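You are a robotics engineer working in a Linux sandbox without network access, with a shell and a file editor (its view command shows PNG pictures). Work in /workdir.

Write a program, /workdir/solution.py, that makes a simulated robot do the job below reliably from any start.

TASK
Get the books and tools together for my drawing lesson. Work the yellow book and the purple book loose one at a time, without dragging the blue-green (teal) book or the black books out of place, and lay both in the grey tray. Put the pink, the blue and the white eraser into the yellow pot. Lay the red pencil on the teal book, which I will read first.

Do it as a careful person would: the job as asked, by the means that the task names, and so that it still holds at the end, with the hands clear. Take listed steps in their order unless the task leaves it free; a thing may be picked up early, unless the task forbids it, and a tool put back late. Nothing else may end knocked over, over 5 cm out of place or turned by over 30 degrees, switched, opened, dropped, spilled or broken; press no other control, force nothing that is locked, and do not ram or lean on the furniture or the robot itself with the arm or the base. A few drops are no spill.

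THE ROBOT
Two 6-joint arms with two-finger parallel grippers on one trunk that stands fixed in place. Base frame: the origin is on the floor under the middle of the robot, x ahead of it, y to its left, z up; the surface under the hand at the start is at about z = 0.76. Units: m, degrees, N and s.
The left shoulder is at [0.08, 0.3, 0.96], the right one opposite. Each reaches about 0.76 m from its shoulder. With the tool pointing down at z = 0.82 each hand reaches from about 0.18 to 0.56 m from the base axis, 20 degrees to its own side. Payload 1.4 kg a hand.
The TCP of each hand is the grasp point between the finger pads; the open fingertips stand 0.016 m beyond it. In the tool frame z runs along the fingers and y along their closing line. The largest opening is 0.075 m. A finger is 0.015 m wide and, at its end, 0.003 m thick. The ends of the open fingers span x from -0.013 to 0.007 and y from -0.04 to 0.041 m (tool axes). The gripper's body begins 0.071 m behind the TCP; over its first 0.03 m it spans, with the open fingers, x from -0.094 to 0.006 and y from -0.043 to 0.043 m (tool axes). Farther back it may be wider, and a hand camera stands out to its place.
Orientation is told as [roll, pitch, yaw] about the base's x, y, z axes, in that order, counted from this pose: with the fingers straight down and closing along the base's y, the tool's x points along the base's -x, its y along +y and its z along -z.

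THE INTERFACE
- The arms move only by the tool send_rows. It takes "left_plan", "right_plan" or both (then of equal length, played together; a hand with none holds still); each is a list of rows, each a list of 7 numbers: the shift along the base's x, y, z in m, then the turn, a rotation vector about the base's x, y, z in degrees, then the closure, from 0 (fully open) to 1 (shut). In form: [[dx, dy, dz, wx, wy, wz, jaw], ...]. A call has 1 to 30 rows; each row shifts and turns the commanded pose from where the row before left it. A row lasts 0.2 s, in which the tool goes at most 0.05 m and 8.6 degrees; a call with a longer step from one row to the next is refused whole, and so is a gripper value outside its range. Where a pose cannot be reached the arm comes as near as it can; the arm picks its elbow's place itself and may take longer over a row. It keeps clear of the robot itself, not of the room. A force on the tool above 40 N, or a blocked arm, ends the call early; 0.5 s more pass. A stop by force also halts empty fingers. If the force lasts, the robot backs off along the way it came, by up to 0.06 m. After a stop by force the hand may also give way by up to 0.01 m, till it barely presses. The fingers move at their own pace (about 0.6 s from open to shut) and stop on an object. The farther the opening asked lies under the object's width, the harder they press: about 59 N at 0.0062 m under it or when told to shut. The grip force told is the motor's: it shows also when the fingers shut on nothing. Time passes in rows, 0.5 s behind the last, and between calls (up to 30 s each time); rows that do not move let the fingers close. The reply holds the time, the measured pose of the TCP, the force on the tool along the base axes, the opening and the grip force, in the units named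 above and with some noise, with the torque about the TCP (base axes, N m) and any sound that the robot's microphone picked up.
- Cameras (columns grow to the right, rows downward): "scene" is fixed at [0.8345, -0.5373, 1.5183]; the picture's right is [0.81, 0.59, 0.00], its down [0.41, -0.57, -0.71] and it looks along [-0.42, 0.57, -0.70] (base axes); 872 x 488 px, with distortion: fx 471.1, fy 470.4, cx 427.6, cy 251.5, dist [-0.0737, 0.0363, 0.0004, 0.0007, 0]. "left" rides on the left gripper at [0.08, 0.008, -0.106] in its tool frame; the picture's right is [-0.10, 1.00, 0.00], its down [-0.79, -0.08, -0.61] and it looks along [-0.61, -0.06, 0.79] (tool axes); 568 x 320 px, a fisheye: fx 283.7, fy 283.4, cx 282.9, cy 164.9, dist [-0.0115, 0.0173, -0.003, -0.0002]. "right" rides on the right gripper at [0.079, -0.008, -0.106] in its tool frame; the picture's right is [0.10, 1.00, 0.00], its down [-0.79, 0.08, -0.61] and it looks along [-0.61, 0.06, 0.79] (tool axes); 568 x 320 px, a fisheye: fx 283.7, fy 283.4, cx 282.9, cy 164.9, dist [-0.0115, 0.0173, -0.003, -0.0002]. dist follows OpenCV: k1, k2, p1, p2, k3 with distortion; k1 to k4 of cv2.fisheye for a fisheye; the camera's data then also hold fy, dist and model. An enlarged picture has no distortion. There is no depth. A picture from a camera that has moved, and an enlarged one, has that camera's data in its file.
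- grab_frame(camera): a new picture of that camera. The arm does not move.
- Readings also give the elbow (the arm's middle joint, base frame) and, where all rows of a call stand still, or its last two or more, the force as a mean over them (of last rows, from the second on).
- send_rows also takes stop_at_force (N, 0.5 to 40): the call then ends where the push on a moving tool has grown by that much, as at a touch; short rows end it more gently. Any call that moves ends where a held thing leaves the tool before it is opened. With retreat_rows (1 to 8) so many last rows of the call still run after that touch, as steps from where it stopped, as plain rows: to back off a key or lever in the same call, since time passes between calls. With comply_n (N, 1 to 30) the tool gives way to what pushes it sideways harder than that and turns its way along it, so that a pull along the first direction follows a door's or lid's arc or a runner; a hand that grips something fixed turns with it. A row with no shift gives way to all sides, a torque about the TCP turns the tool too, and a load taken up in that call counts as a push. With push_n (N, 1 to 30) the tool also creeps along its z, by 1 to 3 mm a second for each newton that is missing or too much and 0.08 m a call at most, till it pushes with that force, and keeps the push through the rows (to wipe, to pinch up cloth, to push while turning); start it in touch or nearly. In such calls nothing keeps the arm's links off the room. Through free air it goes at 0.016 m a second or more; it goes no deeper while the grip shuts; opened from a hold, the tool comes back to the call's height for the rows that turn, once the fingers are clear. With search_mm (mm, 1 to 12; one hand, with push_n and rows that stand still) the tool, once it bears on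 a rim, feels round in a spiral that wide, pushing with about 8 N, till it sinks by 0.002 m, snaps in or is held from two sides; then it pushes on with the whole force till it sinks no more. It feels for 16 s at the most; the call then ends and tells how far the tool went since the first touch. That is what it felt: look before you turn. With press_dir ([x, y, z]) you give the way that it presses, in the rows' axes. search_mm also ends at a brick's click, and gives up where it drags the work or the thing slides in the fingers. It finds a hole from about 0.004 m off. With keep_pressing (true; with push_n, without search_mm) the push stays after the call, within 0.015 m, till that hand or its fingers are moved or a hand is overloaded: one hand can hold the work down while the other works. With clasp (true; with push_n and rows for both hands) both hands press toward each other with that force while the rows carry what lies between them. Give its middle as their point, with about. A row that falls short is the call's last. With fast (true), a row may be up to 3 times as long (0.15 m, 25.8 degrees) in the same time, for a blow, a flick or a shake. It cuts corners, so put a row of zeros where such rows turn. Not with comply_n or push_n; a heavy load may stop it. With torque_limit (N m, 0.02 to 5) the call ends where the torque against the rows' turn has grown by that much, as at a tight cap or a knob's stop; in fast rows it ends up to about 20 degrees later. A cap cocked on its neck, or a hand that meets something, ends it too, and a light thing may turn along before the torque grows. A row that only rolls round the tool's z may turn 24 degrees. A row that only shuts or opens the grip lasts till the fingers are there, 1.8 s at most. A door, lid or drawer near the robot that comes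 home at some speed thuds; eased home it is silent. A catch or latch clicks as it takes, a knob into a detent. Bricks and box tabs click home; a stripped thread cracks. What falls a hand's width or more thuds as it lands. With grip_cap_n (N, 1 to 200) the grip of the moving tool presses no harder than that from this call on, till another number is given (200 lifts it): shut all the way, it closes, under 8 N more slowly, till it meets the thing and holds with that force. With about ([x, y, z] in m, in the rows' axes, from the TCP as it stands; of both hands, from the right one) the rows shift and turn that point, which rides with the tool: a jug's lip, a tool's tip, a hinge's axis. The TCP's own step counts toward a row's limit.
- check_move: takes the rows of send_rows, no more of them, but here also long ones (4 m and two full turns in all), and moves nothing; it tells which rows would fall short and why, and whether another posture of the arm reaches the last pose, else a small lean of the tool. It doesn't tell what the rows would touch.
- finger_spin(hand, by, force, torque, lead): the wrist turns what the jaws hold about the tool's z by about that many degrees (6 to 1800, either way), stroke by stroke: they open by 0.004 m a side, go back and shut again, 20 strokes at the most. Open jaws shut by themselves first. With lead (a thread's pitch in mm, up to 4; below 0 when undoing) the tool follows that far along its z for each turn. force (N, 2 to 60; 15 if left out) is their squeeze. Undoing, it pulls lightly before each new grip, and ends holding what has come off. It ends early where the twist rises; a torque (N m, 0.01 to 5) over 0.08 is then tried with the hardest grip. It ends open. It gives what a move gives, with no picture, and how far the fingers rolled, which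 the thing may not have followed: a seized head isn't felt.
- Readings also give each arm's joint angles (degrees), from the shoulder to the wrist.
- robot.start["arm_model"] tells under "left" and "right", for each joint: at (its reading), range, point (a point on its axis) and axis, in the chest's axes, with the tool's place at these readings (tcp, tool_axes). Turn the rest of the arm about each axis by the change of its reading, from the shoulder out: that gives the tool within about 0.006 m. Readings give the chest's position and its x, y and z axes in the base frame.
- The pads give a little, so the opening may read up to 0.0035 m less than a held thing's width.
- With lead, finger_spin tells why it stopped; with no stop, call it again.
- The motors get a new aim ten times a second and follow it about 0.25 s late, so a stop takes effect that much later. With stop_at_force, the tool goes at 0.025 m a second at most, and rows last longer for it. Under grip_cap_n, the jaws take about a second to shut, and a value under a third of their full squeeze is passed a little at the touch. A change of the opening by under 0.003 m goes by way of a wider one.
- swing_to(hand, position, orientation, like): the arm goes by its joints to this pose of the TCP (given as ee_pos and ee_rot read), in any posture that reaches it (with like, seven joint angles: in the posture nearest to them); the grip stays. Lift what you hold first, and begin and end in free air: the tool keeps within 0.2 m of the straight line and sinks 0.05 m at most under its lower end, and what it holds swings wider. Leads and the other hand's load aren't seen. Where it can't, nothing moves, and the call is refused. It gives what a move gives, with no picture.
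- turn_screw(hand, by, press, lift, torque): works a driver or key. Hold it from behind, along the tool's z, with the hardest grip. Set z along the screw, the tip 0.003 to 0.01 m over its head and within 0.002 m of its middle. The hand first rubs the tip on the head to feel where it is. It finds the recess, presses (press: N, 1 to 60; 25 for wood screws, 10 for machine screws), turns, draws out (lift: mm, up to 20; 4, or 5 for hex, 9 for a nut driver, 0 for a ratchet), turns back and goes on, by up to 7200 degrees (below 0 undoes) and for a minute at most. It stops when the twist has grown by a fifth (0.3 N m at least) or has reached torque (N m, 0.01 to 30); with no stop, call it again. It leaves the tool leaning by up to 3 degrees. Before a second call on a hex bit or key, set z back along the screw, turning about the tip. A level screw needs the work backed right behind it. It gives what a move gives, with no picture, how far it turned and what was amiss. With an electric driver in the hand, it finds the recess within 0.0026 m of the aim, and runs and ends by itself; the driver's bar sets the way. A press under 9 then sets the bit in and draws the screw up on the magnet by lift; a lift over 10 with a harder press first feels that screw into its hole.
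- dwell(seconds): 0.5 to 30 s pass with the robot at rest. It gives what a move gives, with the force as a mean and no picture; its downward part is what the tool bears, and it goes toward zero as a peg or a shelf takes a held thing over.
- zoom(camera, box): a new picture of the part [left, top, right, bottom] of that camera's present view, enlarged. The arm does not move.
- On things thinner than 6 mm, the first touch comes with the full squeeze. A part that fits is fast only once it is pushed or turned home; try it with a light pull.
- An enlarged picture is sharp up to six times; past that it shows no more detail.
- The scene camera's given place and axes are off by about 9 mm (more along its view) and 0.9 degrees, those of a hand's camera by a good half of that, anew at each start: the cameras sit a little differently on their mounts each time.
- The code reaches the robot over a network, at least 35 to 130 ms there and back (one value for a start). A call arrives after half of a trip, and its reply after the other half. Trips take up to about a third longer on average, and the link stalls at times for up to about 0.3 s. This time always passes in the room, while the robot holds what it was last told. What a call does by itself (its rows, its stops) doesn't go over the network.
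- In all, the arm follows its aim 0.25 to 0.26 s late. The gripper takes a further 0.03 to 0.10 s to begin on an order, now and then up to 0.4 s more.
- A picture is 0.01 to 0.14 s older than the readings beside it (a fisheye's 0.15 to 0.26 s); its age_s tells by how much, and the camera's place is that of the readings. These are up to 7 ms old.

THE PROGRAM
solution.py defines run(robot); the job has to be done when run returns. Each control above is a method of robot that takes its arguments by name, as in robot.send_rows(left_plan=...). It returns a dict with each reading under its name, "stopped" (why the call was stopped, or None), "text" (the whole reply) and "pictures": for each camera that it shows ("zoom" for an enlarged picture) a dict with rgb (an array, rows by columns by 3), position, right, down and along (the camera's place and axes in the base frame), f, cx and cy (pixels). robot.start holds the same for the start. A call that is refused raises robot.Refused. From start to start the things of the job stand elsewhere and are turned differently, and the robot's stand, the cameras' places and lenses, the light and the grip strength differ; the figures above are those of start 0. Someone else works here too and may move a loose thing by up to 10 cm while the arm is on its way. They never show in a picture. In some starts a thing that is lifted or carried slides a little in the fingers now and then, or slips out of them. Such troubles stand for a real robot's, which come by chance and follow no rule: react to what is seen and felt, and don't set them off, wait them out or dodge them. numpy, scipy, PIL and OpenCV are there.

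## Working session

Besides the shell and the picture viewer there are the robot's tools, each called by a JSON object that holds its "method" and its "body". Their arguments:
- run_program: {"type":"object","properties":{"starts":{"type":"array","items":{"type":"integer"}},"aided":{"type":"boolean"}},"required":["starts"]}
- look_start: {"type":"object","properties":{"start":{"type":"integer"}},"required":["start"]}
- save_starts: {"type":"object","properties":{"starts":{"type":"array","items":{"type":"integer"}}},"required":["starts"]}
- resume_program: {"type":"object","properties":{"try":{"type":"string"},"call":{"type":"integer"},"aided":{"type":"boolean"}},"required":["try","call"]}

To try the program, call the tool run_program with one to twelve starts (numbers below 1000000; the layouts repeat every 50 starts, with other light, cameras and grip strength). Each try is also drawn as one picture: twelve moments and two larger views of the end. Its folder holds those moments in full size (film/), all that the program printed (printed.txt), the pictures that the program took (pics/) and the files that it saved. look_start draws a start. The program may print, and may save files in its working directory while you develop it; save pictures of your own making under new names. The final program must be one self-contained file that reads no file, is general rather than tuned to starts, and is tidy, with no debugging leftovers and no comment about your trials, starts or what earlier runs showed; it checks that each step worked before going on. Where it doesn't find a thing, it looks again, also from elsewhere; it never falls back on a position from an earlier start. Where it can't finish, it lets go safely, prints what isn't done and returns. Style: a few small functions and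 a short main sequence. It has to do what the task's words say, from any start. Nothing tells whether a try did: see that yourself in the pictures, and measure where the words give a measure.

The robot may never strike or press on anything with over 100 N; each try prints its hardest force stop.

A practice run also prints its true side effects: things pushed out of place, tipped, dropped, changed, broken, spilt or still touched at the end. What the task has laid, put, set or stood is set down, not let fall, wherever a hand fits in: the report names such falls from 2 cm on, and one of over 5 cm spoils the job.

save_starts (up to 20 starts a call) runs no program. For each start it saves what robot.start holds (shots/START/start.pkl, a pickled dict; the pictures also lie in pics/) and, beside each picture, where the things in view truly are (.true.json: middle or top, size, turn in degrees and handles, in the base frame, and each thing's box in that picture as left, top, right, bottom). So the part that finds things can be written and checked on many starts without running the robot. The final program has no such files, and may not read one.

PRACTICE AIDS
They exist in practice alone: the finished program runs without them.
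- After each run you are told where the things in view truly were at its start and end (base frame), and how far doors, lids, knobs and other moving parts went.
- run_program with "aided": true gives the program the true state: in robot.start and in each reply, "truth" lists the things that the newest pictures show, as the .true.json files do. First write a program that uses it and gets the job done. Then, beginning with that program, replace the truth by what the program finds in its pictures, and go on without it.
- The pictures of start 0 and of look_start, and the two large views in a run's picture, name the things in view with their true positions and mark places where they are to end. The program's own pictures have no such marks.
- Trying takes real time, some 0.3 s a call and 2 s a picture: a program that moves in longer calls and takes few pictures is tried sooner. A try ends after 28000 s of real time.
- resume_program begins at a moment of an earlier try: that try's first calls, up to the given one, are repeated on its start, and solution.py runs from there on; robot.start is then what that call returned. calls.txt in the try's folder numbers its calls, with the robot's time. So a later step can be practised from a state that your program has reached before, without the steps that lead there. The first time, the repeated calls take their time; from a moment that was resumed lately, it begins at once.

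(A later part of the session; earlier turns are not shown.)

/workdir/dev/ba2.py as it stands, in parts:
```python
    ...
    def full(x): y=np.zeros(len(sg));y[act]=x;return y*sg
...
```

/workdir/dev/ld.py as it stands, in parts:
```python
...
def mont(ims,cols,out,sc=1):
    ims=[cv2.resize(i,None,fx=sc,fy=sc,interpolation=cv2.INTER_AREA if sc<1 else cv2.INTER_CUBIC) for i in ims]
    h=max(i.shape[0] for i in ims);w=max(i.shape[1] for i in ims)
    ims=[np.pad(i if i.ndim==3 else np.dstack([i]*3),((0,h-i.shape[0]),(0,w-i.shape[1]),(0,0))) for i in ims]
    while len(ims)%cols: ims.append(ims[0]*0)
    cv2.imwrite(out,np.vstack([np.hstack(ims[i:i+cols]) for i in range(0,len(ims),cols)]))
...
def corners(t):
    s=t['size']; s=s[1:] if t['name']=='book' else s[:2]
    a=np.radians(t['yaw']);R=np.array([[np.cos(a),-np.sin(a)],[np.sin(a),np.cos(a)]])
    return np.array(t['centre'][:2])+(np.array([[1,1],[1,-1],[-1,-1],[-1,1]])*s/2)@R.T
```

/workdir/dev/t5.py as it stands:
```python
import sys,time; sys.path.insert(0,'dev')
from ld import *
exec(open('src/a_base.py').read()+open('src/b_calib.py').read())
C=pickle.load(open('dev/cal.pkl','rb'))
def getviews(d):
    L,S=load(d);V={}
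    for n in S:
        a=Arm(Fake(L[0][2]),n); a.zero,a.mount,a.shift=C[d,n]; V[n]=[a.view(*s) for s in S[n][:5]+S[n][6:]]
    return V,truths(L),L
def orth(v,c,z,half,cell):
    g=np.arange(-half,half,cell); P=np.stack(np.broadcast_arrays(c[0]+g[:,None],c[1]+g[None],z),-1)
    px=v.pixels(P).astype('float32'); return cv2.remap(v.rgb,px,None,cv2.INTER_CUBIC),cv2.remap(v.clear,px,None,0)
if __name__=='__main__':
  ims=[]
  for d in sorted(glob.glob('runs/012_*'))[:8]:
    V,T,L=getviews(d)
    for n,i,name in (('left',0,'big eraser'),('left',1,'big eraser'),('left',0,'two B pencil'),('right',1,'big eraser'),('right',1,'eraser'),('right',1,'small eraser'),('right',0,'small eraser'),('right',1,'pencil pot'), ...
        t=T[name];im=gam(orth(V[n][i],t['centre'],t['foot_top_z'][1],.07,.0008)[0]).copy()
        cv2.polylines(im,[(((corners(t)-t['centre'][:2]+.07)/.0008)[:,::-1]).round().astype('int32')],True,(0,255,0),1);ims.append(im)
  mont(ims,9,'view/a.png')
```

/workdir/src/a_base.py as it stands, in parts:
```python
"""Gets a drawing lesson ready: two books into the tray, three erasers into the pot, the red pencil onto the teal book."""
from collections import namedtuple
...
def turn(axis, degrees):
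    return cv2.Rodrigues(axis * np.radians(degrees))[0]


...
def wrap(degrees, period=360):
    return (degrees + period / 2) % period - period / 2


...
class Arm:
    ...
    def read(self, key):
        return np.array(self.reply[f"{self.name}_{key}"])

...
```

View /workdir/view/a.png

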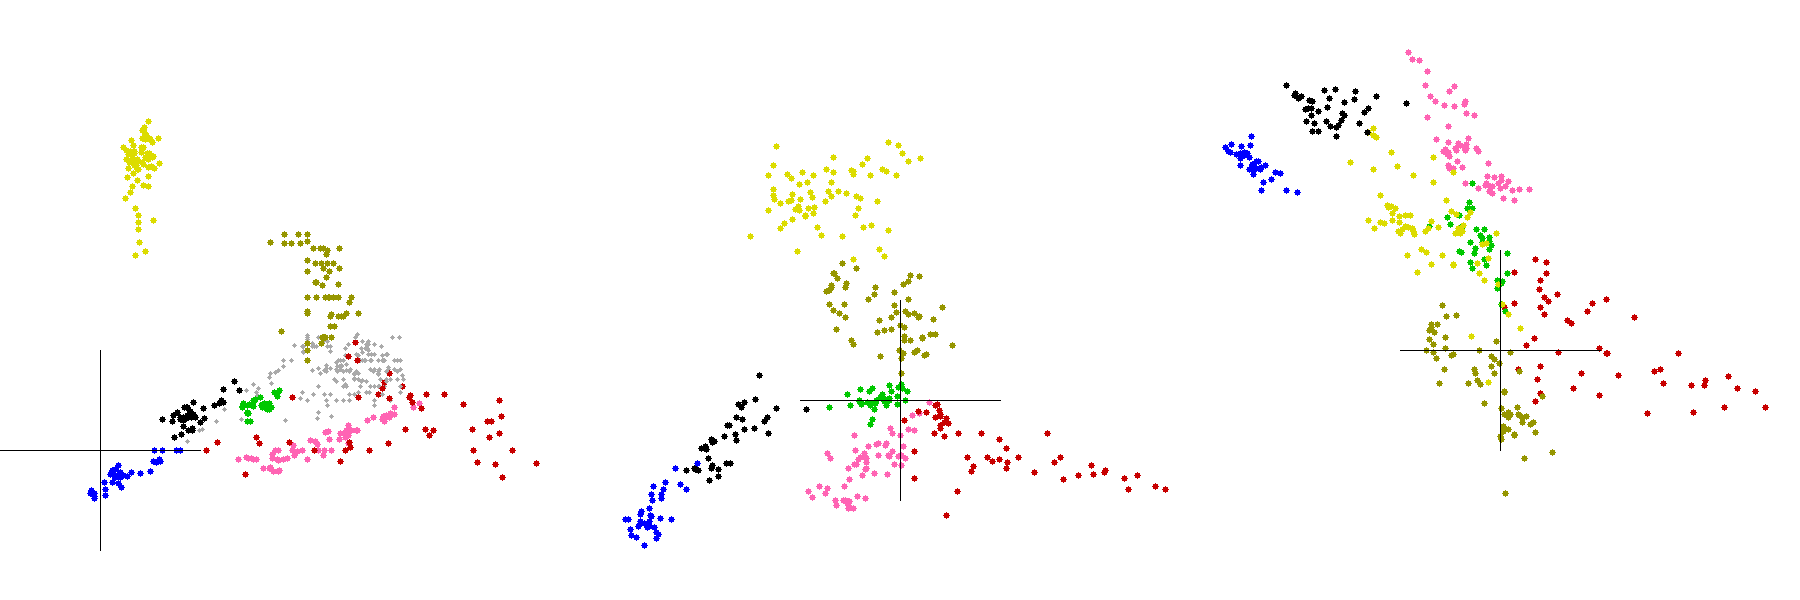

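```bash
cd /workdir && cat > src/c_find.py <<'E'


# ---------------------------------------------------------------- finding things

class Thing:
    """A box, or with round=True a can. Its colour is given as spans of warmth and of magenta; see evidence()."""

    def __init__(self, name, size, warmth, magenta, round=False):
        self.name, self.size, self.spans, self.round = name, np.array(size), np.array([warmth, magenta]), round
        self.top, self.yaw = None, 0  # the middle of its top, and the heading of its length

    def outline(self, yaw):
        if self.round:
            return np.array([turn(Z, a) @ X for a in range(0, 360, 10)]) * self.size[0] / 2
        return (np.array([[1, 1, 0], [1, -1, 0], [-1, -1, 0], [-1, 1, 0]]) * self.size / 2) @ turn(Z, yaw).T


def blur(image, sigma):
    return cv2.GaussianBlur(image.astype(np.float32), (0, 0), sigma)


def edges(image, floor):
    """Edge directions as doubled angles, so that an edge counts alike whichever side is brighter."""
    gx, gy = np.gradient(np.atleast_3d(blur(image, 1)), axis=(0, 1))
    return np.dstack([(gx * gx - gy * gy).sum(2), (2 * gx * gy).sum(2)]) / ((gx * gx + gy * gy).sum(2) + floor ** 2)[..., None]


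def evidence(thing, views, grid):
    """For a level grid of points, as a mean over the views: the edges there, and whether it has the thing's colour."""
    total, weights = 0, 1e-3
    for view in views:
        pixels = view.pixels(grid).astype(np.float32)
        shade = np.log(cv2.remap(blur(view.rgb, 0.7), pixels, None, cv2.INTER_LINEAR) + 6)
        tint = shade @ [[1, 0.5], [-1, -1.5], [0, 1]]
        like = np.clip(np.minimum(tint - thing.spans[:, 0], thing.spans[:, 1] - tint).min(2) / 0.1 + 0.5, 0, 1)
        ray = view.position - grid
        weight = cv2.erode(cv2.remap(view.clear, pixels, None, cv2.INTER_NEAREST), np.ones((7, 7)))
        weight = (weight * ray[..., 2] ** 2 / np.linalg.norm(ray, axis=2) ** 4)[..., None]
        total, weights = total + weight * np.dstack([edges(shade, FL), like]), weights + weight
    return (total / weights).astype(np.float32)


def template(thing, yaw, cell, radius):
    """What evidence() gives for the thing, scaled so that a perfect match scores 1."""
    mask = np.zeros((8 * radius + 4,) * 2, np.float32)
    cv2.fillConvexPoly(mask, np.rint(4 * (thing.outline(yaw)[:, 1::-1] / cell + radius) + 1.5).astype(np.int32), 1)
    mask = cv2.resize(mask, None, fx=0.25, fy=0.25, interpolation=cv2.INTER_AREA)
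    rim, ring = edges(mask, 1), (blur(mask, 3) - mask).clip(0)
    return np.dstack([rim / np.linalg.norm(rim, axis=2).sum(), mask / mask.sum() - ring / ring.sum()]) / 2


def match(thing, views, top, reach, yaws, cell):
    """The best score, place and yaw for the thing within reach of a point at the height of its top."""
    radius = int(np.hypot(*thing.size[:2]) / 2 / cell) + 7
    steps = np.ceil(np.broadcast_to(reach, 2) / cell).astype(int)
    grid = np.stack(np.meshgrid(*(np.arange(-n, n + 1) for n in steps + radius), 0, indexing="ij"), -1)[:, :, 0]
    seen = evidence(thing, views, top + cell * grid)
    global SEEN; SEEN = seen  #DBG
    scores = np.array([cv2.matchTemplate(seen, template(thing, yaw, cell, radius), cv2.TM_CCORR) for yaw in yaws])
    k, *best = np.unravel_index(scores.argmax(), scores.shape)
    return scores.max(), top + cell * np.r_[best - steps, 0], yaws[k]


def locate(thing, views, top, reach):
    """Searches coarsely, then finely."""
    cell = np.clip(thing.size[1] / 30, 0.002, 0.004)
    step = np.degrees(2 * cell / thing.size[0])
    _, top, yaw = match(thing, views, np.array(top), reach, [0] if thing.round else np.arange(0, 180, step), cell)
    return match(thing, views, top, 3 * cell, yaw + step * np.linspace(-2, 2, 13), cell / 2)


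YELLOW = Thing("yellow book", (0.236, 0.16, 0.034), (-0.3, 0.8), (-3, -0.3))
PURPLE = Thing("purple book", (0.236, 0.16, 0.034), (-0.2, 1), (0.25, 3))
TEAL = Thing("teal book", (0.22, 0.16, 0.034), (-3, -0.15), (-3, 0.1))
TRAY = Thing("tray", (0.345, 0.255, 0.065), (0, 0.62), (-0.04, 0.2))
POT = Thing("pot", (0.082, 0.082, 0.1), (-0.2, 1.1), (-3, -0.15), round=True)
PINK = Thing("pink eraser", (0.06, 0.023, 0.013), (0.2, 1.15), (0.2, 0.5))
BLUE = Thing("blue eraser", (0.032, 0.018, 0.011), (-0.6, 0.4), (0.07, 0.35))
WHITE = Thing("white eraser", (0.042, 0.02, 0.012), (-0.1, 0.52), (-0.15, 0.08))
PENCIL = Thing("red pencil", (0.122, 0.008, 0.007), (0.3, 3), (0.2, 3))
E
cat > dev/t8.py <<'E'
exec(open('dev/t5.py').read().split("if __name")[0]); exec(open('src/c_find.py').read())
FL=0.03
NM={YELLOW:'book4',TRAY:'drawing tray',POT:'pencil pot',PINK:'big eraser',BLUE:'small eraser',WHITE:'eraser',PENCIL:'two B pencil'}
ims=[]
for d in sorted(glob.glob('runs/012_*')):
    V,T,L=getviews(d);V=V['left']+V['right'];o=d[14:].ljust(3)
    for th,n in NM.items():
        t=T[n];t0=time.time()
        c,r={YELLOW:((.57,.22),.15),TRAY:((.63,-.1),.18)}.get(th,((.4,-.12),(.2,.4)))
        s,p,y=locate(th,V,(*c,t['foot_top_z'][1]),r)
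        e=(p[:2]-t['centre'][:2])*1000;o+='| %.2f %3.0f %3.0f %3.0f %.0fs'%(s,*e,0 if th.round else wrap(y-t['yaw']-90*(th in(YELLOW,TRAY)),180),time.time()-t0)
        ims.append(cv2.resize((np.dstack([SEEN[...,2],np.hypot(SEEN[...,0],SEEN[...,1]),np.hypot(SEEN[...,0],SEEN[...,1])])*255).astype('uint8'),(130,130),interpolation=cv2.INTER_AREA))
    print(o,flush=True)
mont(ims,14,'view/a.png')
E
python dev/t8.py
```

```text
0  | 0.63   0  -2  -5 1s| 0.45   0  -4  -1 1s| 0.40  -0  -4   0 0s| 0.62  -1  -2  -1 1s| 0.57  -1   1   3 1s| 0.63  -3   1   1 1s| 0.51   1  -1   0 2s
11 | 0.68  -2  -4  -5 1s| 0.44  -2  -4  -1 1s| 0.55   2  -0   0 0s| 0.60  -1   0   1 1s| 0.71  -3   1   1 1s| 0.70  -2  -1   0 1s| 0.55  -3  -3   0 2s
12 | 0.67   0  -2  -5 1s| 0.45  -2   0  -1 1s| 0.39   1   5   0 0s| 0.58  -3   0   0 1s| 0.61  -2   2   6 1s| 0.74  -3   1   2 1s| 0.45  -5   0  -0 2s
2  | 0.63  -4   0  -5 1s| 0.47 -14   0   0 1s| 0.52   2   2   0 0s| 0.61  -2   2   0 1s| 0.79  -2   3   2 1s| 0.66  -1   2  -1 1s| 0.51  -5  -1  -4 2s
22 | 0.62  -2   0  -4 1s| 0.45  -3   2  -0 1s| 0.42   2   7   0 0s| 0.56  -4   2   1 1s| 0.67  -2   4   0 1s| 0.77  -2   3  -2 1s| 0.36  -2   0   1 2s
28 | 0.63  -4  -2  -4 1s| 0.57  -3  -0  -1 1s| 0.42   1   8   0 0s| 0.56  -2   0  -1 1s| 0.67  -3   1  -1 1s| 0.74  -3   3  -1 1s| 0.54  -2  -5  -0 2s
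3  | 0.69   2  -2  -5 1s| 0.45   0  -8   0 1s| 0.29   2  -1   0 0s| 0.50   0   1  -0 1s| 0.68   0   3  -2 1s| 0.69  -1   2   0 1s| 0.52   1  -1  -0 2s
38 | 0.65   0  -2  -5 1s| 0.46  -2   0   0 1s| 0.39   2   0   0 0s| 0.61  -2   0  -0 1s| 0.74   0   3   0 1s| 0.68   0   4   2 1s| 0.36  -3  -1   1 2s
39 | 0.66   0  -2  -5 1s| 0.49  -2  -1  -0 1s| 0.33  -0   7   0 0s| 0.58  -3   0   0 1s| 0.75  -3   1   0 1s| 0.61  -4   1  -2 1s| 0.49  -5  -5  -0 2s
4  | 0.61  -2   2  -5 1s| 0.45  -2   5   0 1s| 0.48   2   2   0 0s| 0.58  -6   6  -1 1s| 0.62  -2   3   2 1s| 0.56  -2   6   4 1s| 0.42  -3   1   0 2s
7  | 0.68   2  -4  -5 1s| 0.51  -3  -2   0 1s| 0.35   3   4   0 0s| 0.57  -1  -2  -0 1s| 0.69   0  -1  -2 1s| 0.81   0   0  -1 1s| 0.58  -1  -2  -1 2s
8  | 0.60  -8   0  -4 1s| 0.48 -10  -2  -1 1s| 0.54   1  -0   0 0s| 0.63  -4   1  -0 1s| 0.64  -4  -0  -2 1s| 0.76  -3  -1  -1 1s| 0.54  -6  -0   0 2s
```

View /workdir/view/a.png

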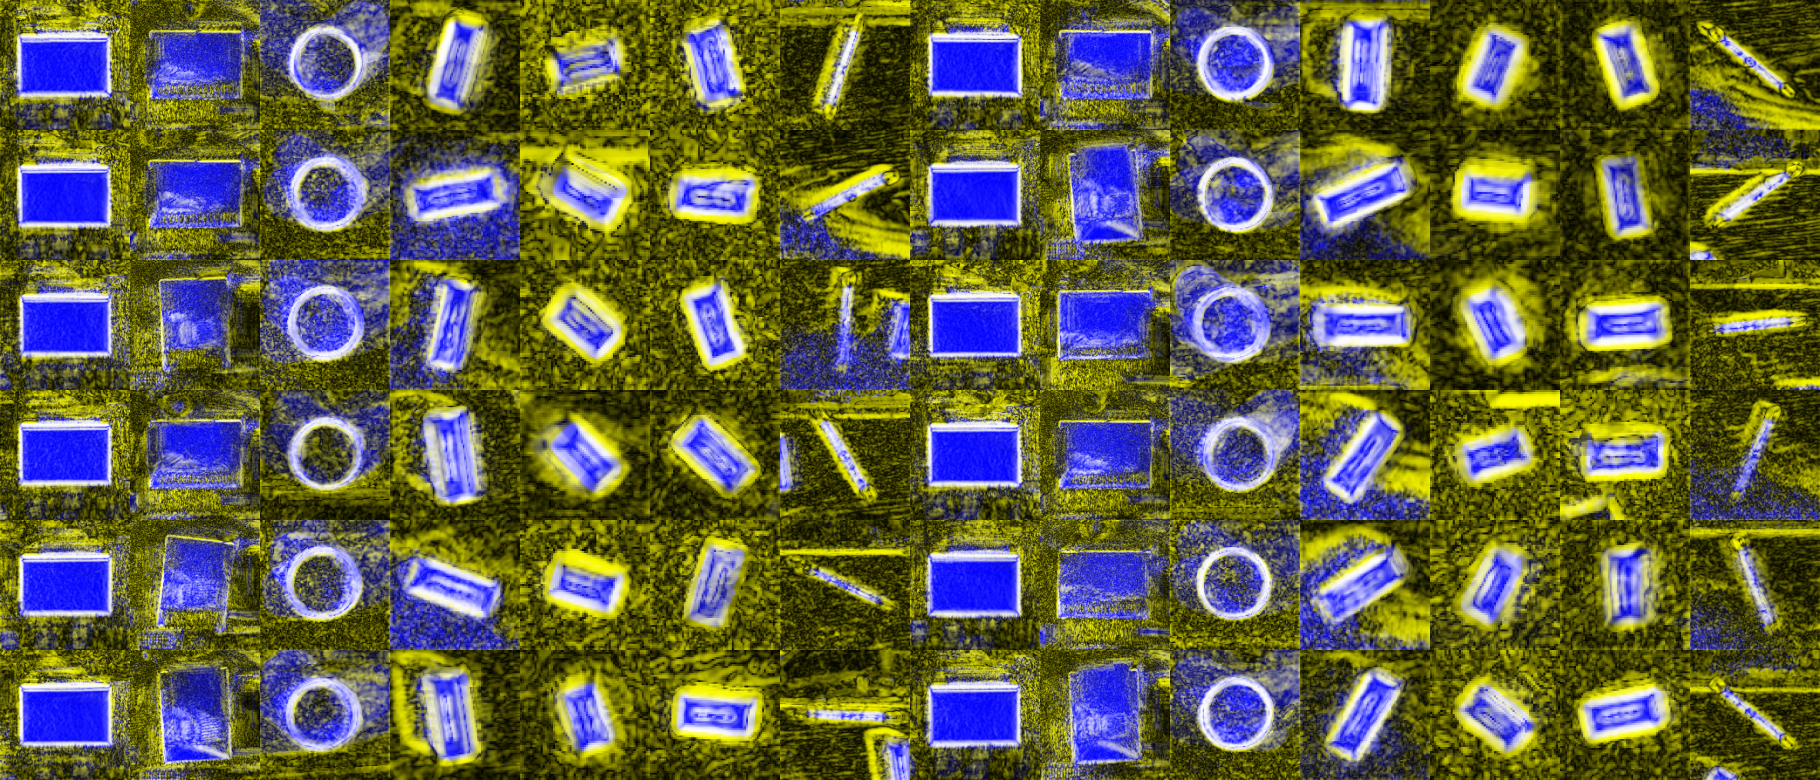

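```bash
cd /workdir && sed -i 's/tint = shade @/tint = blur(shade, TB) @/' src/c_find.py && cat > dev/t9.py <<'E'
exec(open('dev/t5.py').read().split("if __name")[0]); exec(open('src/c_find.py').read().replace("    k, *best","    global SC; SC=scores\n    k, *best"))
FL=float(sys.argv[1]);TB=float(sys.argv[2])
NM={YELLOW:'book4',TRAY:'drawing tray',POT:'pencil pot',PINK:'big eraser',BLUE:'small eraser',WHITE:'eraser',PENCIL:'two B pencil'}
import collections;D=collections.defaultdict(list)
for d in sorted(glob.glob('runs/012_*')):
    V,T,L=getviews(d);V=V['left']+V['right']
    for th,n in NM.items():
        t=T[n];z=t['foot_top_z'][1]
        c,r={YELLOW:((.57,.22),.15),TRAY:((.63,-.1),.18)}.get(th,((.4,-.12),(.2,.4)))
        cell=np.clip(th.size[1]/30,.002,.004);step=np.degrees(2*cell/th.size[0])
        s,p,y=match(th,V,np.r_[c,z],r,[0] if th.round else np.arange(0,180,step),cell)
        M=SC.max(0);i,j=np.unravel_index(M.argmax(),M.shape);k=int(min(max(th.size[0]*.7,.03),.06 if th is not PENCIL else .1)/cell);M[max(i-k,0):i+k,max(j-k,0):j+k]=0
        D[n,'all'].append((s,M.max()))
        P=np.c_[corners(t),[z]*4]
        for v in V:
            px=v.pixels(P).astype('float32')[None]
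            if cv2.remap(v.clear,px,None,0).sum()>=4-2*(th in(TRAY,YELLOW)) and np.linalg.norm(v.position[:2]-t['centre'][:2])<(.25 if th not in(TRAY,YELLOW) else .35):
                s,p,y=locate(th,[v],np.r_[t['centre'][:2],z],.11);D[n,'one'].append((s,np.linalg.norm(p[:2]-t['centre'][:2])*1000,0 if th.round else abs(wrap(y-t['yaw']*(th is not YELLOW)-90*(th in(YELLOW,TRAY)),180))))
for n in NM.values():
    a=np.array(D[n,'all']);b=np.array(D[n,'one']);print(n.ljust(13),'true min/med',np.percentile(a[:,0],[0,50]),'false med/max',np.percentile(a[:,1],[50,100]),'| single',len(b),np.percentile(b[:,0],[0,10,50]),'err',np.percentile(b[:,1],[50,90,100]).round(0),np.percentile(b[:,2],[50,90,100]).round(0))
E
export OMP_NUM_THREADS=1 OPENBLAS_NUM_THREADS=1; (python dev/t9.py 0.03 1 > /tmp/a.txt; python dev/t9.py 0.03 0.5 > /tmp/c.txt) & (python dev/t9.py 0.06 1 > /tmp/b.txt;python dev/t9.py 0.1 1 > /tmp/d.txt); wait; tail /tmp/[abcd].txt
```

```text
==> /tmp/a.txt <==
book4         true min/med [0.632 0.677] false med/max [0.355 0.388] | single 86 [0.251 0.387 0.51 ] err [ 6. 46. 67.] [ 1. 87. 90.]
drawing tray  true min/med [0.456 0.504] false med/max [0.328 0.376] | single 46 [0.144 0.269 0.412] err [ 17.  81. 126.] [ 1.  8. 89.]
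pencil pot    true min/med [0.364 0.467] false med/max [0.247 0.327] | single 25 [0.354 0.418 0.506] err [ 5.  9. 49.] [0. 0. 0.]
big eraser    true min/med [0.548 0.609] false med/max [0.293 0.345] | single 31 [0.547 0.56  0.651] err [ 3.  6. 11.] [1. 2. 3.]
small eraser  true min/med [0.678 0.765] false med/max [0.344 0.485] | single 26 [0.716 0.779 0.842] err [4. 4. 5.] [1. 3. 6.]
eraser        true min/med [0.645 0.778] false med/max [0.35  0.425] | single 24 [0.612 0.724 0.862] err [3. 4. 5.] [1. 3. 6.]
two B pencil  true min/med [0.405 0.541] false med/max [0.392 0.462] | single 17 [0.443 0.476 0.545] err [ 4. 10. 10.] [1. 2. 3.]

==> /tmp/b.txt <==
book4         true min/med [0.62  0.666] false med/max [0.344 0.373] | single 86 [0.24  0.372 0.494] err [ 6. 47. 67.] [ 0. 89. 90.]
drawing tray  true min/med [0.44  0.487] false med/max [0.319 0.361] | single 46 [0.124 0.248 0.4  ] err [ 16.  81. 125.] [ 1.  5. 89.]
pencil pot    true min/med [0.342 0.456] false med/max [0.215 0.303] | single 25 [0.32  0.393 0.495] err [ 5.  9. 49.] [0. 0. 0.]
big eraser    true min/med [0.536 0.596] false med/max [0.276 0.329] | single 31 [0.537 0.549 0.642] err [ 3.  6. 11.] [1. 2. 3.]
small eraser  true min/med [0.669 0.755] false med/max [0.333 0.477] | single 26 [0.693 0.76  0.827] err [3. 4. 5.] [1. 3. 6.]
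eraser        true min/med [0.632 0.77 ] false med/max [0.335 0.412] | single 24 [0.616 0.717 0.85 ] err [3. 4. 5.] [1. 3. 6.]
two B pencil  true min/med [0.389 0.521] false med/max [0.373 0.423] | single 17 [0.402 0.437 0.519] err [ 4.  9. 10.] [1. 2. 3.]

==> /tmp/c.txt <==
book4         true min/med [0.663 0.708] false med/max [0.363 0.395] | single 86 [0.246 0.388 0.521] err [ 6. 44. 67.] [ 1. 88. 90.]
drawing tray  true min/med [0.466 0.505] false med/max [0.327 0.376] | single 46 [0.144 0.267 0.408] err [ 12.  80. 126.] [ 1.  8. 89.]
pencil pot    true min/med [0.362 0.472] false med/max [0.24 0.33] | single 25 [0.366 0.409 0.507] err [6. 9. 9.] [0. 0. 0.]
big eraser    true min/med [0.586 0.624] false med/max [0.282 0.34 ] | single 31 [0.549 0.586 0.666] err [ 3.  6. 11.] [1. 2. 3.]
small eraser  true min/med [0.667 0.763] false med/max [0.343 0.476] | single 26 [0.716 0.779 0.837] err [3. 4. 5.] [1. 2. 3.]
eraser        true min/med [0.647 0.775] false med/max [0.355 0.427] | single 24 [0.62  0.725 0.863] err [3. 4. 5.] [1. 3. 6.]
two B pencil  true min/med [0.407 0.546] false med/max [0.401 0.464] | single 17 [0.45  0.477 0.551] err [ 4. 10. 10.] [1. 2. 3.]

==> /tmp/d.txt <==
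book4         true min/med [0.596 0.643] false med/max [0.334 0.358] | single 86 [0.223 0.352 0.472] err [ 6. 47. 67.] [ 0. 89. 90.]
drawing tray  true min/med [0.419 0.465] false med/max [0.311 0.348] | single 46 [0.122 0.226 0.381] err [ 14.  80. 136.] [ 1.  3. 89.]
pencil pot    true min/med [0.302 0.436] false med/max [0.201 0.279] | single 25 [0.286 0.362 0.474] err [ 6.  9. 49.] [0. 0. 0.]
big eraser    true min/med [0.514 0.582] false med/max [0.265 0.315] | single 31 [0.51  0.529 0.617] err [ 3.  9. 11.] [0. 1. 2.]
small eraser  true min/med [0.646 0.738] false med/max [0.318 0.462] | single 26 [0.66  0.732 0.809] err [4. 4. 5.] [1. 3. 3.]
eraser        true min/med [0.612 0.756] false med/max [0.316 0.396] | single 24 [0.619 0.704 0.833] err [3. 4. 5.] [1. 3. 6.]
two B pencil  true min/med [0.364 0.491] false med/max [0.344 0.374] | single 17 [0.352 0.388 0.477] err [ 4.  9. 10.] [1. 2. 3.]
```

```bash
cd /workdir && python - <<'E'
s=open('src/c_find.py').read()
s=s.replace("tint = blur(shade, TB) @","tint = blur(shade, 0.6) @")
s=s.replace("like = np.clip(np.minimum(tint - thing.spans[:, 0], thing.spans[:, 1] - tint).min(2) / 0.1 + 0.5, 0, 1)","like = np.clip(np.minimum(tint - thing.spans[:, 0], thing.spans[:, 1] - tint).min(2) / TB, -0.5, 0.5)")
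s=s.replace("return np.dstack([rim / np.linalg.norm(rim, axis=2).sum(), mask / mask.sum() - ring / ring.sum()]) / 2","return rim / np.linalg.norm(rim, axis=2).sum(), mask / mask.sum() - ring / ring.sum()")
s=s.replace("return (total / weights).astype(np.float32)","return np.dsplit((total / weights).astype(np.float32), [2])")
s=s.replace("""    scores = np.array([cv2.matchTemplate(seen, template(thing, yaw, cell, radius), cv2.TM_CCORR) for yaw in yaws])
""","""    scores = np.sqrt([np.multiply(*(cv2.matchTemplate(a, b, cv2.TM_CCORR).clip(0) for a, b in zip(seen, template(thing, yaw, cell, radius))))
                      for yaw in yaws])
""")
open('src/c_find.py','w').write(s)
E
export OMP_NUM_THREADS=1 OPENBLAS_NUM_THREADS=1; (python dev/t9.py 0.04 0.1 > /tmp/a.txt) & (python dev/t9.py 0.04 0.18 > /tmp/b.txt); wait; tail /tmp/[ab].txt
```

```text
==> /tmp/a.txt <==
book4         true min/med [0.647 0.697] false med/max [0.355 0.388] | single 86 [0.284 0.365 0.469] err [ 5. 17. 61.] [ 0.  2. 90.]
drawing tray  true min/med [0.459 0.5  ] false med/max [0.318 0.37 ] | single 46 [0.143 0.233 0.37 ] err [ 9. 57. 99.] [ 1.  3. 90.]
pencil pot    true min/med [0.229 0.398] false med/max [0.219 0.319] | single 25 [0.246 0.317 0.411] err [ 8. 47. 89.] [0. 0. 0.]
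big eraser    true min/med [0.488 0.598] false med/max [0.253 0.325] | single 31 [0.451 0.529 0.627] err [ 4.  9. 11.] [1. 2. 3.]
small eraser  true min/med [0.662 0.756] false med/max [0.208 0.424] | single 26 [0.699 0.769 0.83 ] err [3. 4. 5.] [1. 3. 6.]
eraser        true min/med [0.64  0.775] false med/max [0.316 0.363] | single 24 [0.616 0.708 0.859] err [3. 4. 5.] [1. 3. 6.]
two B pencil  true min/med [0.401 0.532] false med/max [0.292 0.412] | single 17 [0.417 0.437 0.516] err [ 4. 10. 10.] [1. 2. 2.]

==> /tmp/b.txt <==
book4         true min/med [0.647 0.693] false med/max [0.355 0.384] | single 86 [0.284 0.363 0.468] err [ 6. 17. 61.] [ 0.  2. 90.]
drawing tray  true min/med [0.431 0.467] false med/max [0.298 0.357] | single 46 [0.132 0.222 0.347] err [10. 52. 99.] [ 1.  2. 90.]
pencil pot    true min/med [0.222 0.395] false med/max [0.213 0.29 ] | single 25 [0.292 0.333 0.39 ] err [ 8. 44. 52.] [0. 0. 0.]
big eraser    true min/med [0.498 0.59 ] false med/max [0.251 0.308] | single 31 [0.474 0.531 0.626] err [ 4.  9. 11.] [1. 2. 3.]
small eraser  true min/med [0.621 0.734] false med/max [0.222 0.451] | single 26 [0.643 0.716 0.789] err [4. 4. 5.] [1. 2. 3.]
eraser        true min/med [0.605 0.741] false med/max [0.302 0.404] | single 24 [0.579 0.647 0.802] err [3. 4. 6.] [1. 3. 6.]
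two B pencil  true min/med [0.397 0.526] false med/max [0.295 0.393] | single 17 [0.414 0.432 0.511] err [ 4.  9. 10.] [0. 1. 2.]
```

```bash
cd /workdir && cat > dev/t7.py <<'E'
exec(open('dev/t5.py').read().split("if __name")[0])
import collections
D=collections.defaultdict(list)
for d in sorted(glob.glob('runs/012_*')):
    V,T,L=getviews(d)
    for n in V:
      for i,v in enumerate(V[n]):
        v.rgb=cv2.GaussianBlur(v.rgb.astype('float32'),(0,0),.8)
        for name in ('big eraser','eraser','small eraser','two B pencil','pencil pot','book4','drawing tray'):
            t=T[name];half=max(t['size'])/2+.03;cell=.001;z=t['foot_top_z'][1] if name!='drawing tray' else .764
            if np.linalg.norm(v.position[:2]-t['centre'][:2])>.3: continue
            im,m=orth(v,t['centre'],z,half,cell)
            k=np.zeros(m.shape,'uint8');cv2.fillPoly(k,[(((corners(t)-t['centre'][:2]+half)/cell)[:,::-1]).round().astype('int32')],1)
            ins=cv2.erode(k,np.ones((3,3)),iterations=12 if 'pot' in name else 1)>0; ring=(cv2.dilate(k,np.ones((25,25)))-cv2.dilate(k,np.ones((11,11))))>0
            if m[ins].mean()<.7: continue
            D[name].append(np.r_[np.median(im[ins&(m>0)],0),np.median(im[ring&(m>0)],0)])
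W=np.full((800,1800,3),255,'uint8')
col={'big eraser':(180,100,255),'eraser':(0,0,0),'small eraser':(255,0,0),'two B pencil':(0,0,200),'pencil pot':(0,150,150),'book4':(0,220,220),'drawing tray':(0,200,0)}
for k,off in enumerate((1,3,6)):
  f=lambda w,m:(int(k*600+50+w*280),int(300-m*400))
  for w in np.arange(0,2,.2): cv2.line(W,f(w,1),f(w,-2),(225,)*3 if round(w,1)%1 else (0,0,0))
  for m in np.arange(-1.2,1,.1): cv2.line(W,f(0,m),f(1.8,m),(225,)*3 if round(m,1)%1 else (0,0,0))
  for name,a in D.items():
    for r in a:
        t=np.log(r.reshape(2,3).clip(0)+off)@[[1,.5],[-1,-1.5],[0,1]]
        cv2.circle(W,f(*t[0]),3,col[name],-1)
        if 'eras' in name or 'two' in name: cv2.circle(W,f(*t[1]),2,(150,150,150),-1)
print(np.percentile(D['pencil pot'],[0,10,50],axis=0)[:,:3]);print(np.percentile(D['eraser'],[0,10,50],axis=0))
cv2.imwrite('view/a.png',W)
E
python dev/t7.py
```

```text
[[11.293  2.839  0.256]
 [15.444  3.892  0.38 ]
 [22.395  6.623  0.852]]
[[46.765 31.611 26.317 13.841  3.124  1.319]
 [55.549 38.658 30.014 14.87   3.531  1.594]
 [73.166 51.038 42.899 28.264  6.856  2.891]]
```

View /workdir/view/a.png

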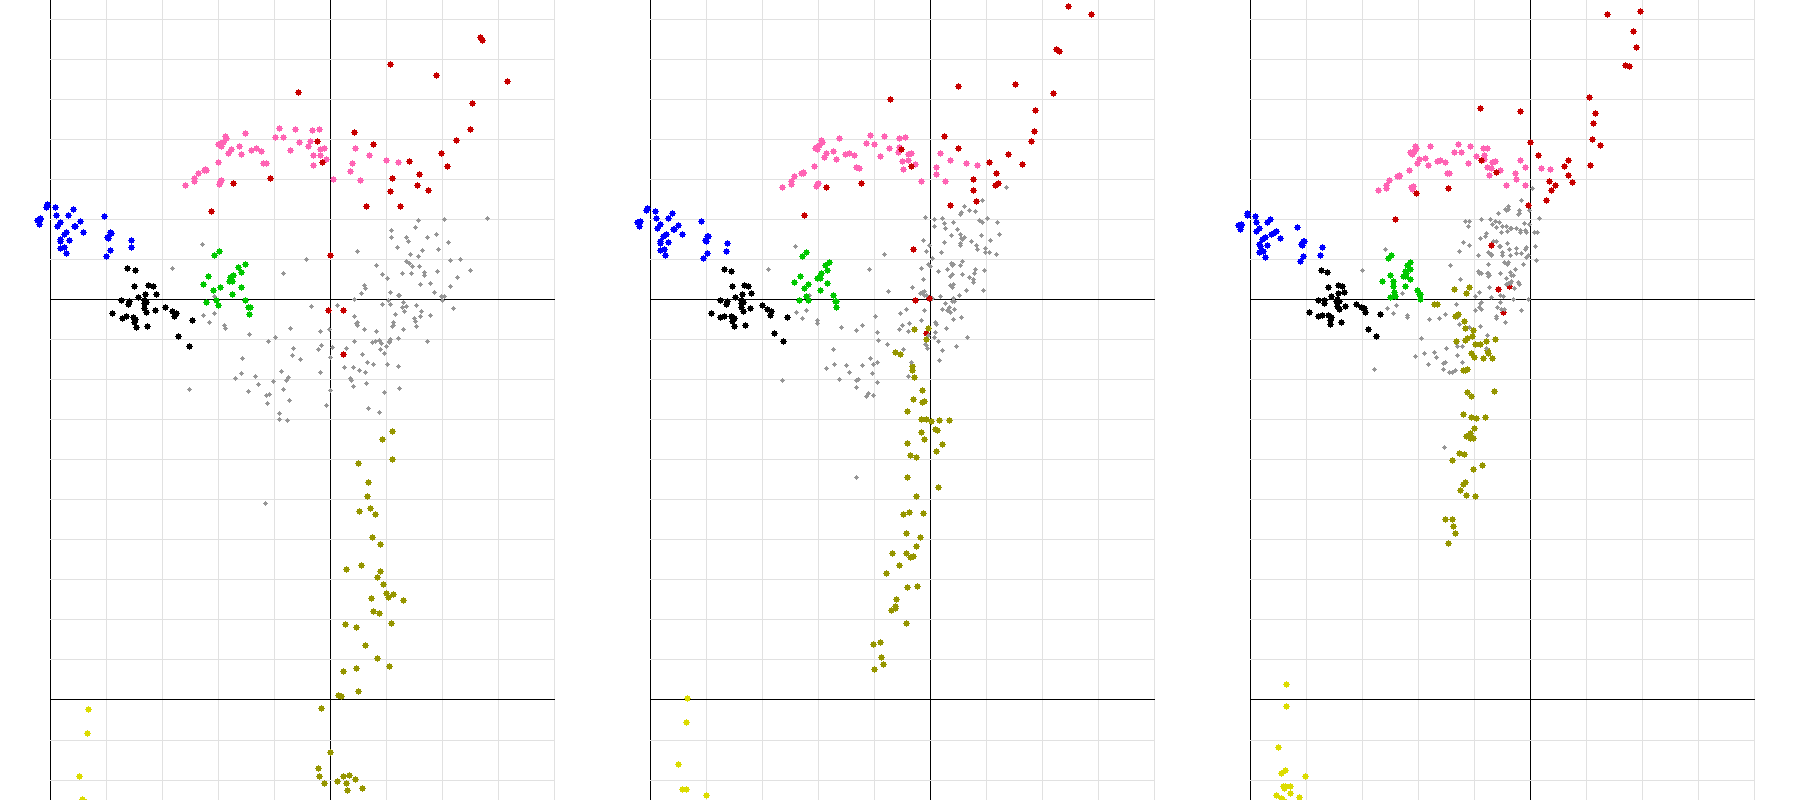

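```bash
cd /workdir && python - <<'E'
s=open('src/c_find.py').read()
s=s.replace("shade = np.log(cv2.remap(blur(view.rgb, 0.7), pixels, None, cv2.INTER_LINEAR) + 6)","rgb = cv2.remap(blur(view.rgb, 0.8), pixels, None, cv2.INTER_LINEAR)")
s=s.replace("tint = blur(shade, 0.6) @","tint = np.log(blur(rgb, 0.6) + 1) @").replace("edges(shade, FL)","edges(np.log(rgb + 6), FL)")
s=s[:s.index("YELLOW =")]+'''YELLOW = Thing("yellow book", (0.236, 0.16, 0.034), (-0.3, 1.2), (-9, -0.35))
PURPLE = Thing("purple book", (0.236, 0.16, 0.034), (-0.2, 1), (0.25, 9))
TEAL = Thing("teal book", (0.22, 0.16, 0.034), (-9, -0.15), (-9, 0.1))
TRAY = Thing("tray", (0.345, 0.255, 0.065), (0, 0.85), (-0.1, 0.25))
POT = Thing("pot", (0.082, 0.082, 0.1), (-0.2, 1.6), (-9, -0.3), round=True)
PINK = Thing("pink eraser", (0.06, 0.023, 0.013), (0.25, 1.4), (0.2, 0.55))
BLUE = Thing("blue eraser", (0.032, 0.018, 0.011), (-0.6, 0.45), (0.07, 0.35))
WHITE = Thing("white eraser", (0.042, 0.02, 0.012), (-0.1, 0.6), (-0.2, 0.1))
PENCIL = Thing("red pencil", (0.122, 0.008, 0.007), (0.35, 9), (0.18, 9))
'''
open('src/c_find.py','w').write(s)
E
export OMP_NUM_THREADS=1 OPENBLAS_NUM_THREADS=1; (python dev/t9.py 0.04 0.1 > /tmp/a.txt) & (python dev/t9.py 0.06 0.15 > /tmp/b.txt); wait; tail /tmp/[ab].txt; cat dev/ex3.py dev/ex7.py
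```

```text
==> /tmp/a.txt <==
book4         true min/med [0.615 0.654] false med/max [0.335 0.358] | single 86 [0.289 0.365 0.459] err [ 6. 49. 61.] [ 0. 88. 90.]
drawing tray  true min/med [0.474 0.522] false med/max [0.329 0.387] | single 46 [0.154 0.224 0.384] err [ 9. 52. 97.] [ 1.  2. 87.]
pencil pot    true min/med [0.41  0.501] false med/max [0.204 0.302] | single 25 [0.411 0.43  0.574] err [ 7. 10. 12.] [0. 0. 0.]
big eraser    true min/med [0.599 0.689] false med/max [0.258 0.365] | single 31 [0.606 0.625 0.781] err [3. 6. 9.] [1. 2. 3.]
small eraser  true min/med [0.663 0.761] false med/max [0.213 0.442] | single 26 [0.711 0.774 0.844] err [4. 4. 5.] [1. 2. 6.]
eraser        true min/med [0.656 0.789] false med/max [0.338 0.422] | single 24 [0.622 0.748 0.848] err [3. 4. 5.] [1. 3. 6.]
two B pencil  true min/med [0.421 0.537] false med/max [0.312 0.47 ] | single 17 [0.446 0.468 0.545] err [ 4.  8. 10.] [0. 2. 4.]

==> /tmp/b.txt <==
book4         true min/med [0.604 0.643] false med/max [0.329 0.35 ] | single 86 [0.272 0.355 0.442] err [ 6. 48. 61.] [ 0. 87. 90.]
drawing tray  true min/med [0.456 0.504] false med/max [0.317 0.375] | single 46 [0.139 0.209 0.372] err [10. 50. 97.] [ 1.  2. 87.]
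pencil pot    true min/med [0.402 0.494] false med/max [0.195 0.274] | single 25 [0.397 0.422 0.563] err [ 7.  9. 11.] [0. 0. 0.]
big eraser    true min/med [0.588 0.676] false med/max [0.25  0.358] | single 31 [0.589 0.607 0.769] err [3. 6. 9.] [1. 2. 3.]
small eraser  true min/med [0.647 0.745] false med/max [0.22  0.456] | single 26 [0.668 0.732 0.825] err [4. 4. 5.] [1. 2. 6.]
eraser        true min/med [0.641 0.77 ] false med/max [0.3   0.428] | single 24 [0.621 0.727 0.845] err [3. 4. 5.] [1. 3. 6.]
two B pencil  true min/med [0.409 0.522] false med/max [0.298 0.443] | single 17 [0.431 0.446 0.517] err [ 4.  8. 10.] [0. 2. 4.]
def Rz(a): return rv([0,0,np.radians(a)])
def Ry(a): return rv([0,np.radians(a),0])
UP=np.array([0,0,1.])
def run(robot):
    e=Ex(robot); h='right'
    def truth():
        T=e.grab('scene')['truth']
        print('   truth',[(t['centre'],t['yaw'],t['tilt']) for t in T if t['name']=='drawing tray' or t['name']=='book' and t['size'][2]>0.23]); return T
    jw=lambda w:float(np.clip(1-w/0.075,0,1))
    try:
        e.move('right',[0.36,-0.3,1.0],DOWN); e.move('left',[0.3,0.3,0.99],DOWN); e.move('left',[0.22,0.55,0.99],tool_R([0,0,50]))
        e.move('right',[0.42,-0.1,1.03],side_R(25,25,1))
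        for k,z in enumerate((0.913,0.879)):
            T=truth(); b=[t for t in T if t['name']=='book' and abs(t['centre'][2]-z)<0.01][0]; tray=[t for t in T if t['name']=='drawing tray'][0]
            n=b['yaw']; E=np.array(b['centre'])-0.08*Rz(n)[:,0]; al=20; G=side_R(al,0,1)
            def pose(E,n,ph,d):
                F=Rz(n)@Ry(ph); R=F@G; return E+d*F[:,0]-0.016*R[:,2],R
            e.move(h,*pose(E+0.03*UP,n,8,-0.06),jw(0.065))
            e.move(h,*pose(E,n,8,-0.03)); e.grab(h)
            e.move(h,*pose(E,n,8,0.016),v=0.012);e.move(h,*pose(E,n,8,0.016),v=0.012); e.grab(h); e.zoom('scene',E,50)
            e.rows(h,[[0]*6+[1]]); e.zoom('scene',E,50)
            E2=E-0.03*Rz(n)[:,0]
            e.move(h,*pose(E+0.015*UP,n,8,0.016),v=0.01)
            e.move(h,*pose(E2+0.015*UP,n,8,0.016),v=0.01); e.zoom('scene',E,50)
            e.move(h,*pose(E2,n,8,0.016),v=0.01)
            e.rows(h,[[0]*6+[jw(0.065)]]); truth()
            d=0.035
            e.move(h,*pose(E2,n,8,d),v=0.01);e.move(h,*pose(E2,n,8,d),v=0.01); e.rows(h,[[0]*6+[1]]); e.zoom('scene',E,50)
            e.move(h,*pose(E2+0.08*UP,n,8,d),v=0.015); e.zoom('scene',E+0.05*UP,60); e.grab(h); truth()
            n=tray['yaw']; floor=0.764+0.034*k
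            S=np.array([*tray['centre'][:2],floor])-0.055*Rz(n)[:,0]
            def lay(be,ph,d,w):
                F=Rz(n)@Ry(ph); R=F@G
                return S+UP*0.16*np.sin(np.radians(be))+d*F[:,0]+w/2*F[:,2]-0.016*R[:,2],R
            p,R=lay(35,35,d,0.034)
            e.move(h,[p[0],p[1],0.98],Rz(n)@Ry(10)@G,v=0.025); truth()
            e.move(h,p+0.03*UP,R,v=0.015,wv=4); e.zoom('scene',S+0.05*UP,80);truth()
            e.move(h,p,R,v=0.01); e.zoom('scene',S+0.05*UP,80);truth()
            for be,ph in((30,42),(24,48),(17,52)):
                g=np.radians(ph-be); w=min(0.075,(0.034+d*np.sin(g))/np.cos(g))
                e.move(h,*lay(be,ph,d,w),jw(w),v=0.006,wv=2); e.zoom('scene',S+0.05*UP,80);truth()
            for be,d in((10,0.015),(7,0.0),(7,-0.015)):
                e.move(h,*lay(be,55,d,.075),0,v=0.006,wv=2); e.zoom('scene',S+0.05*UP,80);truth()
            e.move(h,*lay(15,55,-0.05,.075),0,v=0.015); truth()
            p,R=e.pose(h); e.move(h,[p[0]-0.03,p[1],0.98],side_R(20,30,1)); truth()
    finally: e.save()
def run(robot):
    e=Ex(robot); h='left'
    def truth():
        T=e.grab('scene')['truth']
        print('   ',[(t['centre'],t['foot_top_z']) for t in T if t['name']=='book' and t['size'][2]>0.23][:1]); return T
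    e.move(h,[0.3,0.3,0.99],DOWN); e.move(h,[0.42,0.22,1.0],side_R(25,35,1),jw(0.065))
    n=5;E=np.array([0.57,0.222,0.913])-0.08*Rz(n)[:,0]; G=side_R(20,0,1)
    def pose(E,n,ph,d):
        F=Rz(n)@Ry(ph); R=F@G; return E+d*F[:,0]-0.016*R[:,2],R
    e.move(h,*pose(E,n,15,-0.03)); e.move(h,*pose(E,n,13,0.016),v=0.012); e.rows(h,[[0]*6+[1]])
    E2=E-0.035*Rz(n)[:,0]
    e.move(h,*pose(E2+0.015*UP,n,13,0.016),v=0.01); e.move(h,*pose(E2,n,13,0.016),jw(0.065),v=0.01)
    e.move(h,*pose(E2,n,13,0.042),v=0.01); e.rows(h,[[0]*6+[1]]); truth()
    KK=np.array([80,70,60,10,10,10.])
    def ff(p,R,W):
        K=e.K[h]; q,err=K.ik(p,R,e.q(h)); _,_,P,A=K.fk(q,True); com=p+R@G.T@[0.06,0,0]
        tau=np.cross(A,com-P)@[0,0,-W]; print('  des',p,round(err,4),'dq',np.degrees(tau/KK).round(1))
        return K.fk(q-np.degrees(tau/KK))
    for dz,ph,W in((0.06,30,3),(0.10,40,5),(0.125,40,7),(0.135,40,9),(0.15,40,9),(0.17,40,9),(0.15,40,9),(0.135,40,9),(0.135,30,9),(0.135,20,9),(0.12,20,9)):
        if e.move(h,*ff(*pose(E2+dz*UP,n,ph,0.04),W),v=0.015,wv=4)['stopped']: return
        truth()
    e.rows(h,[[0.01,0.0,0.04,0,0,0,1]]*20)
```

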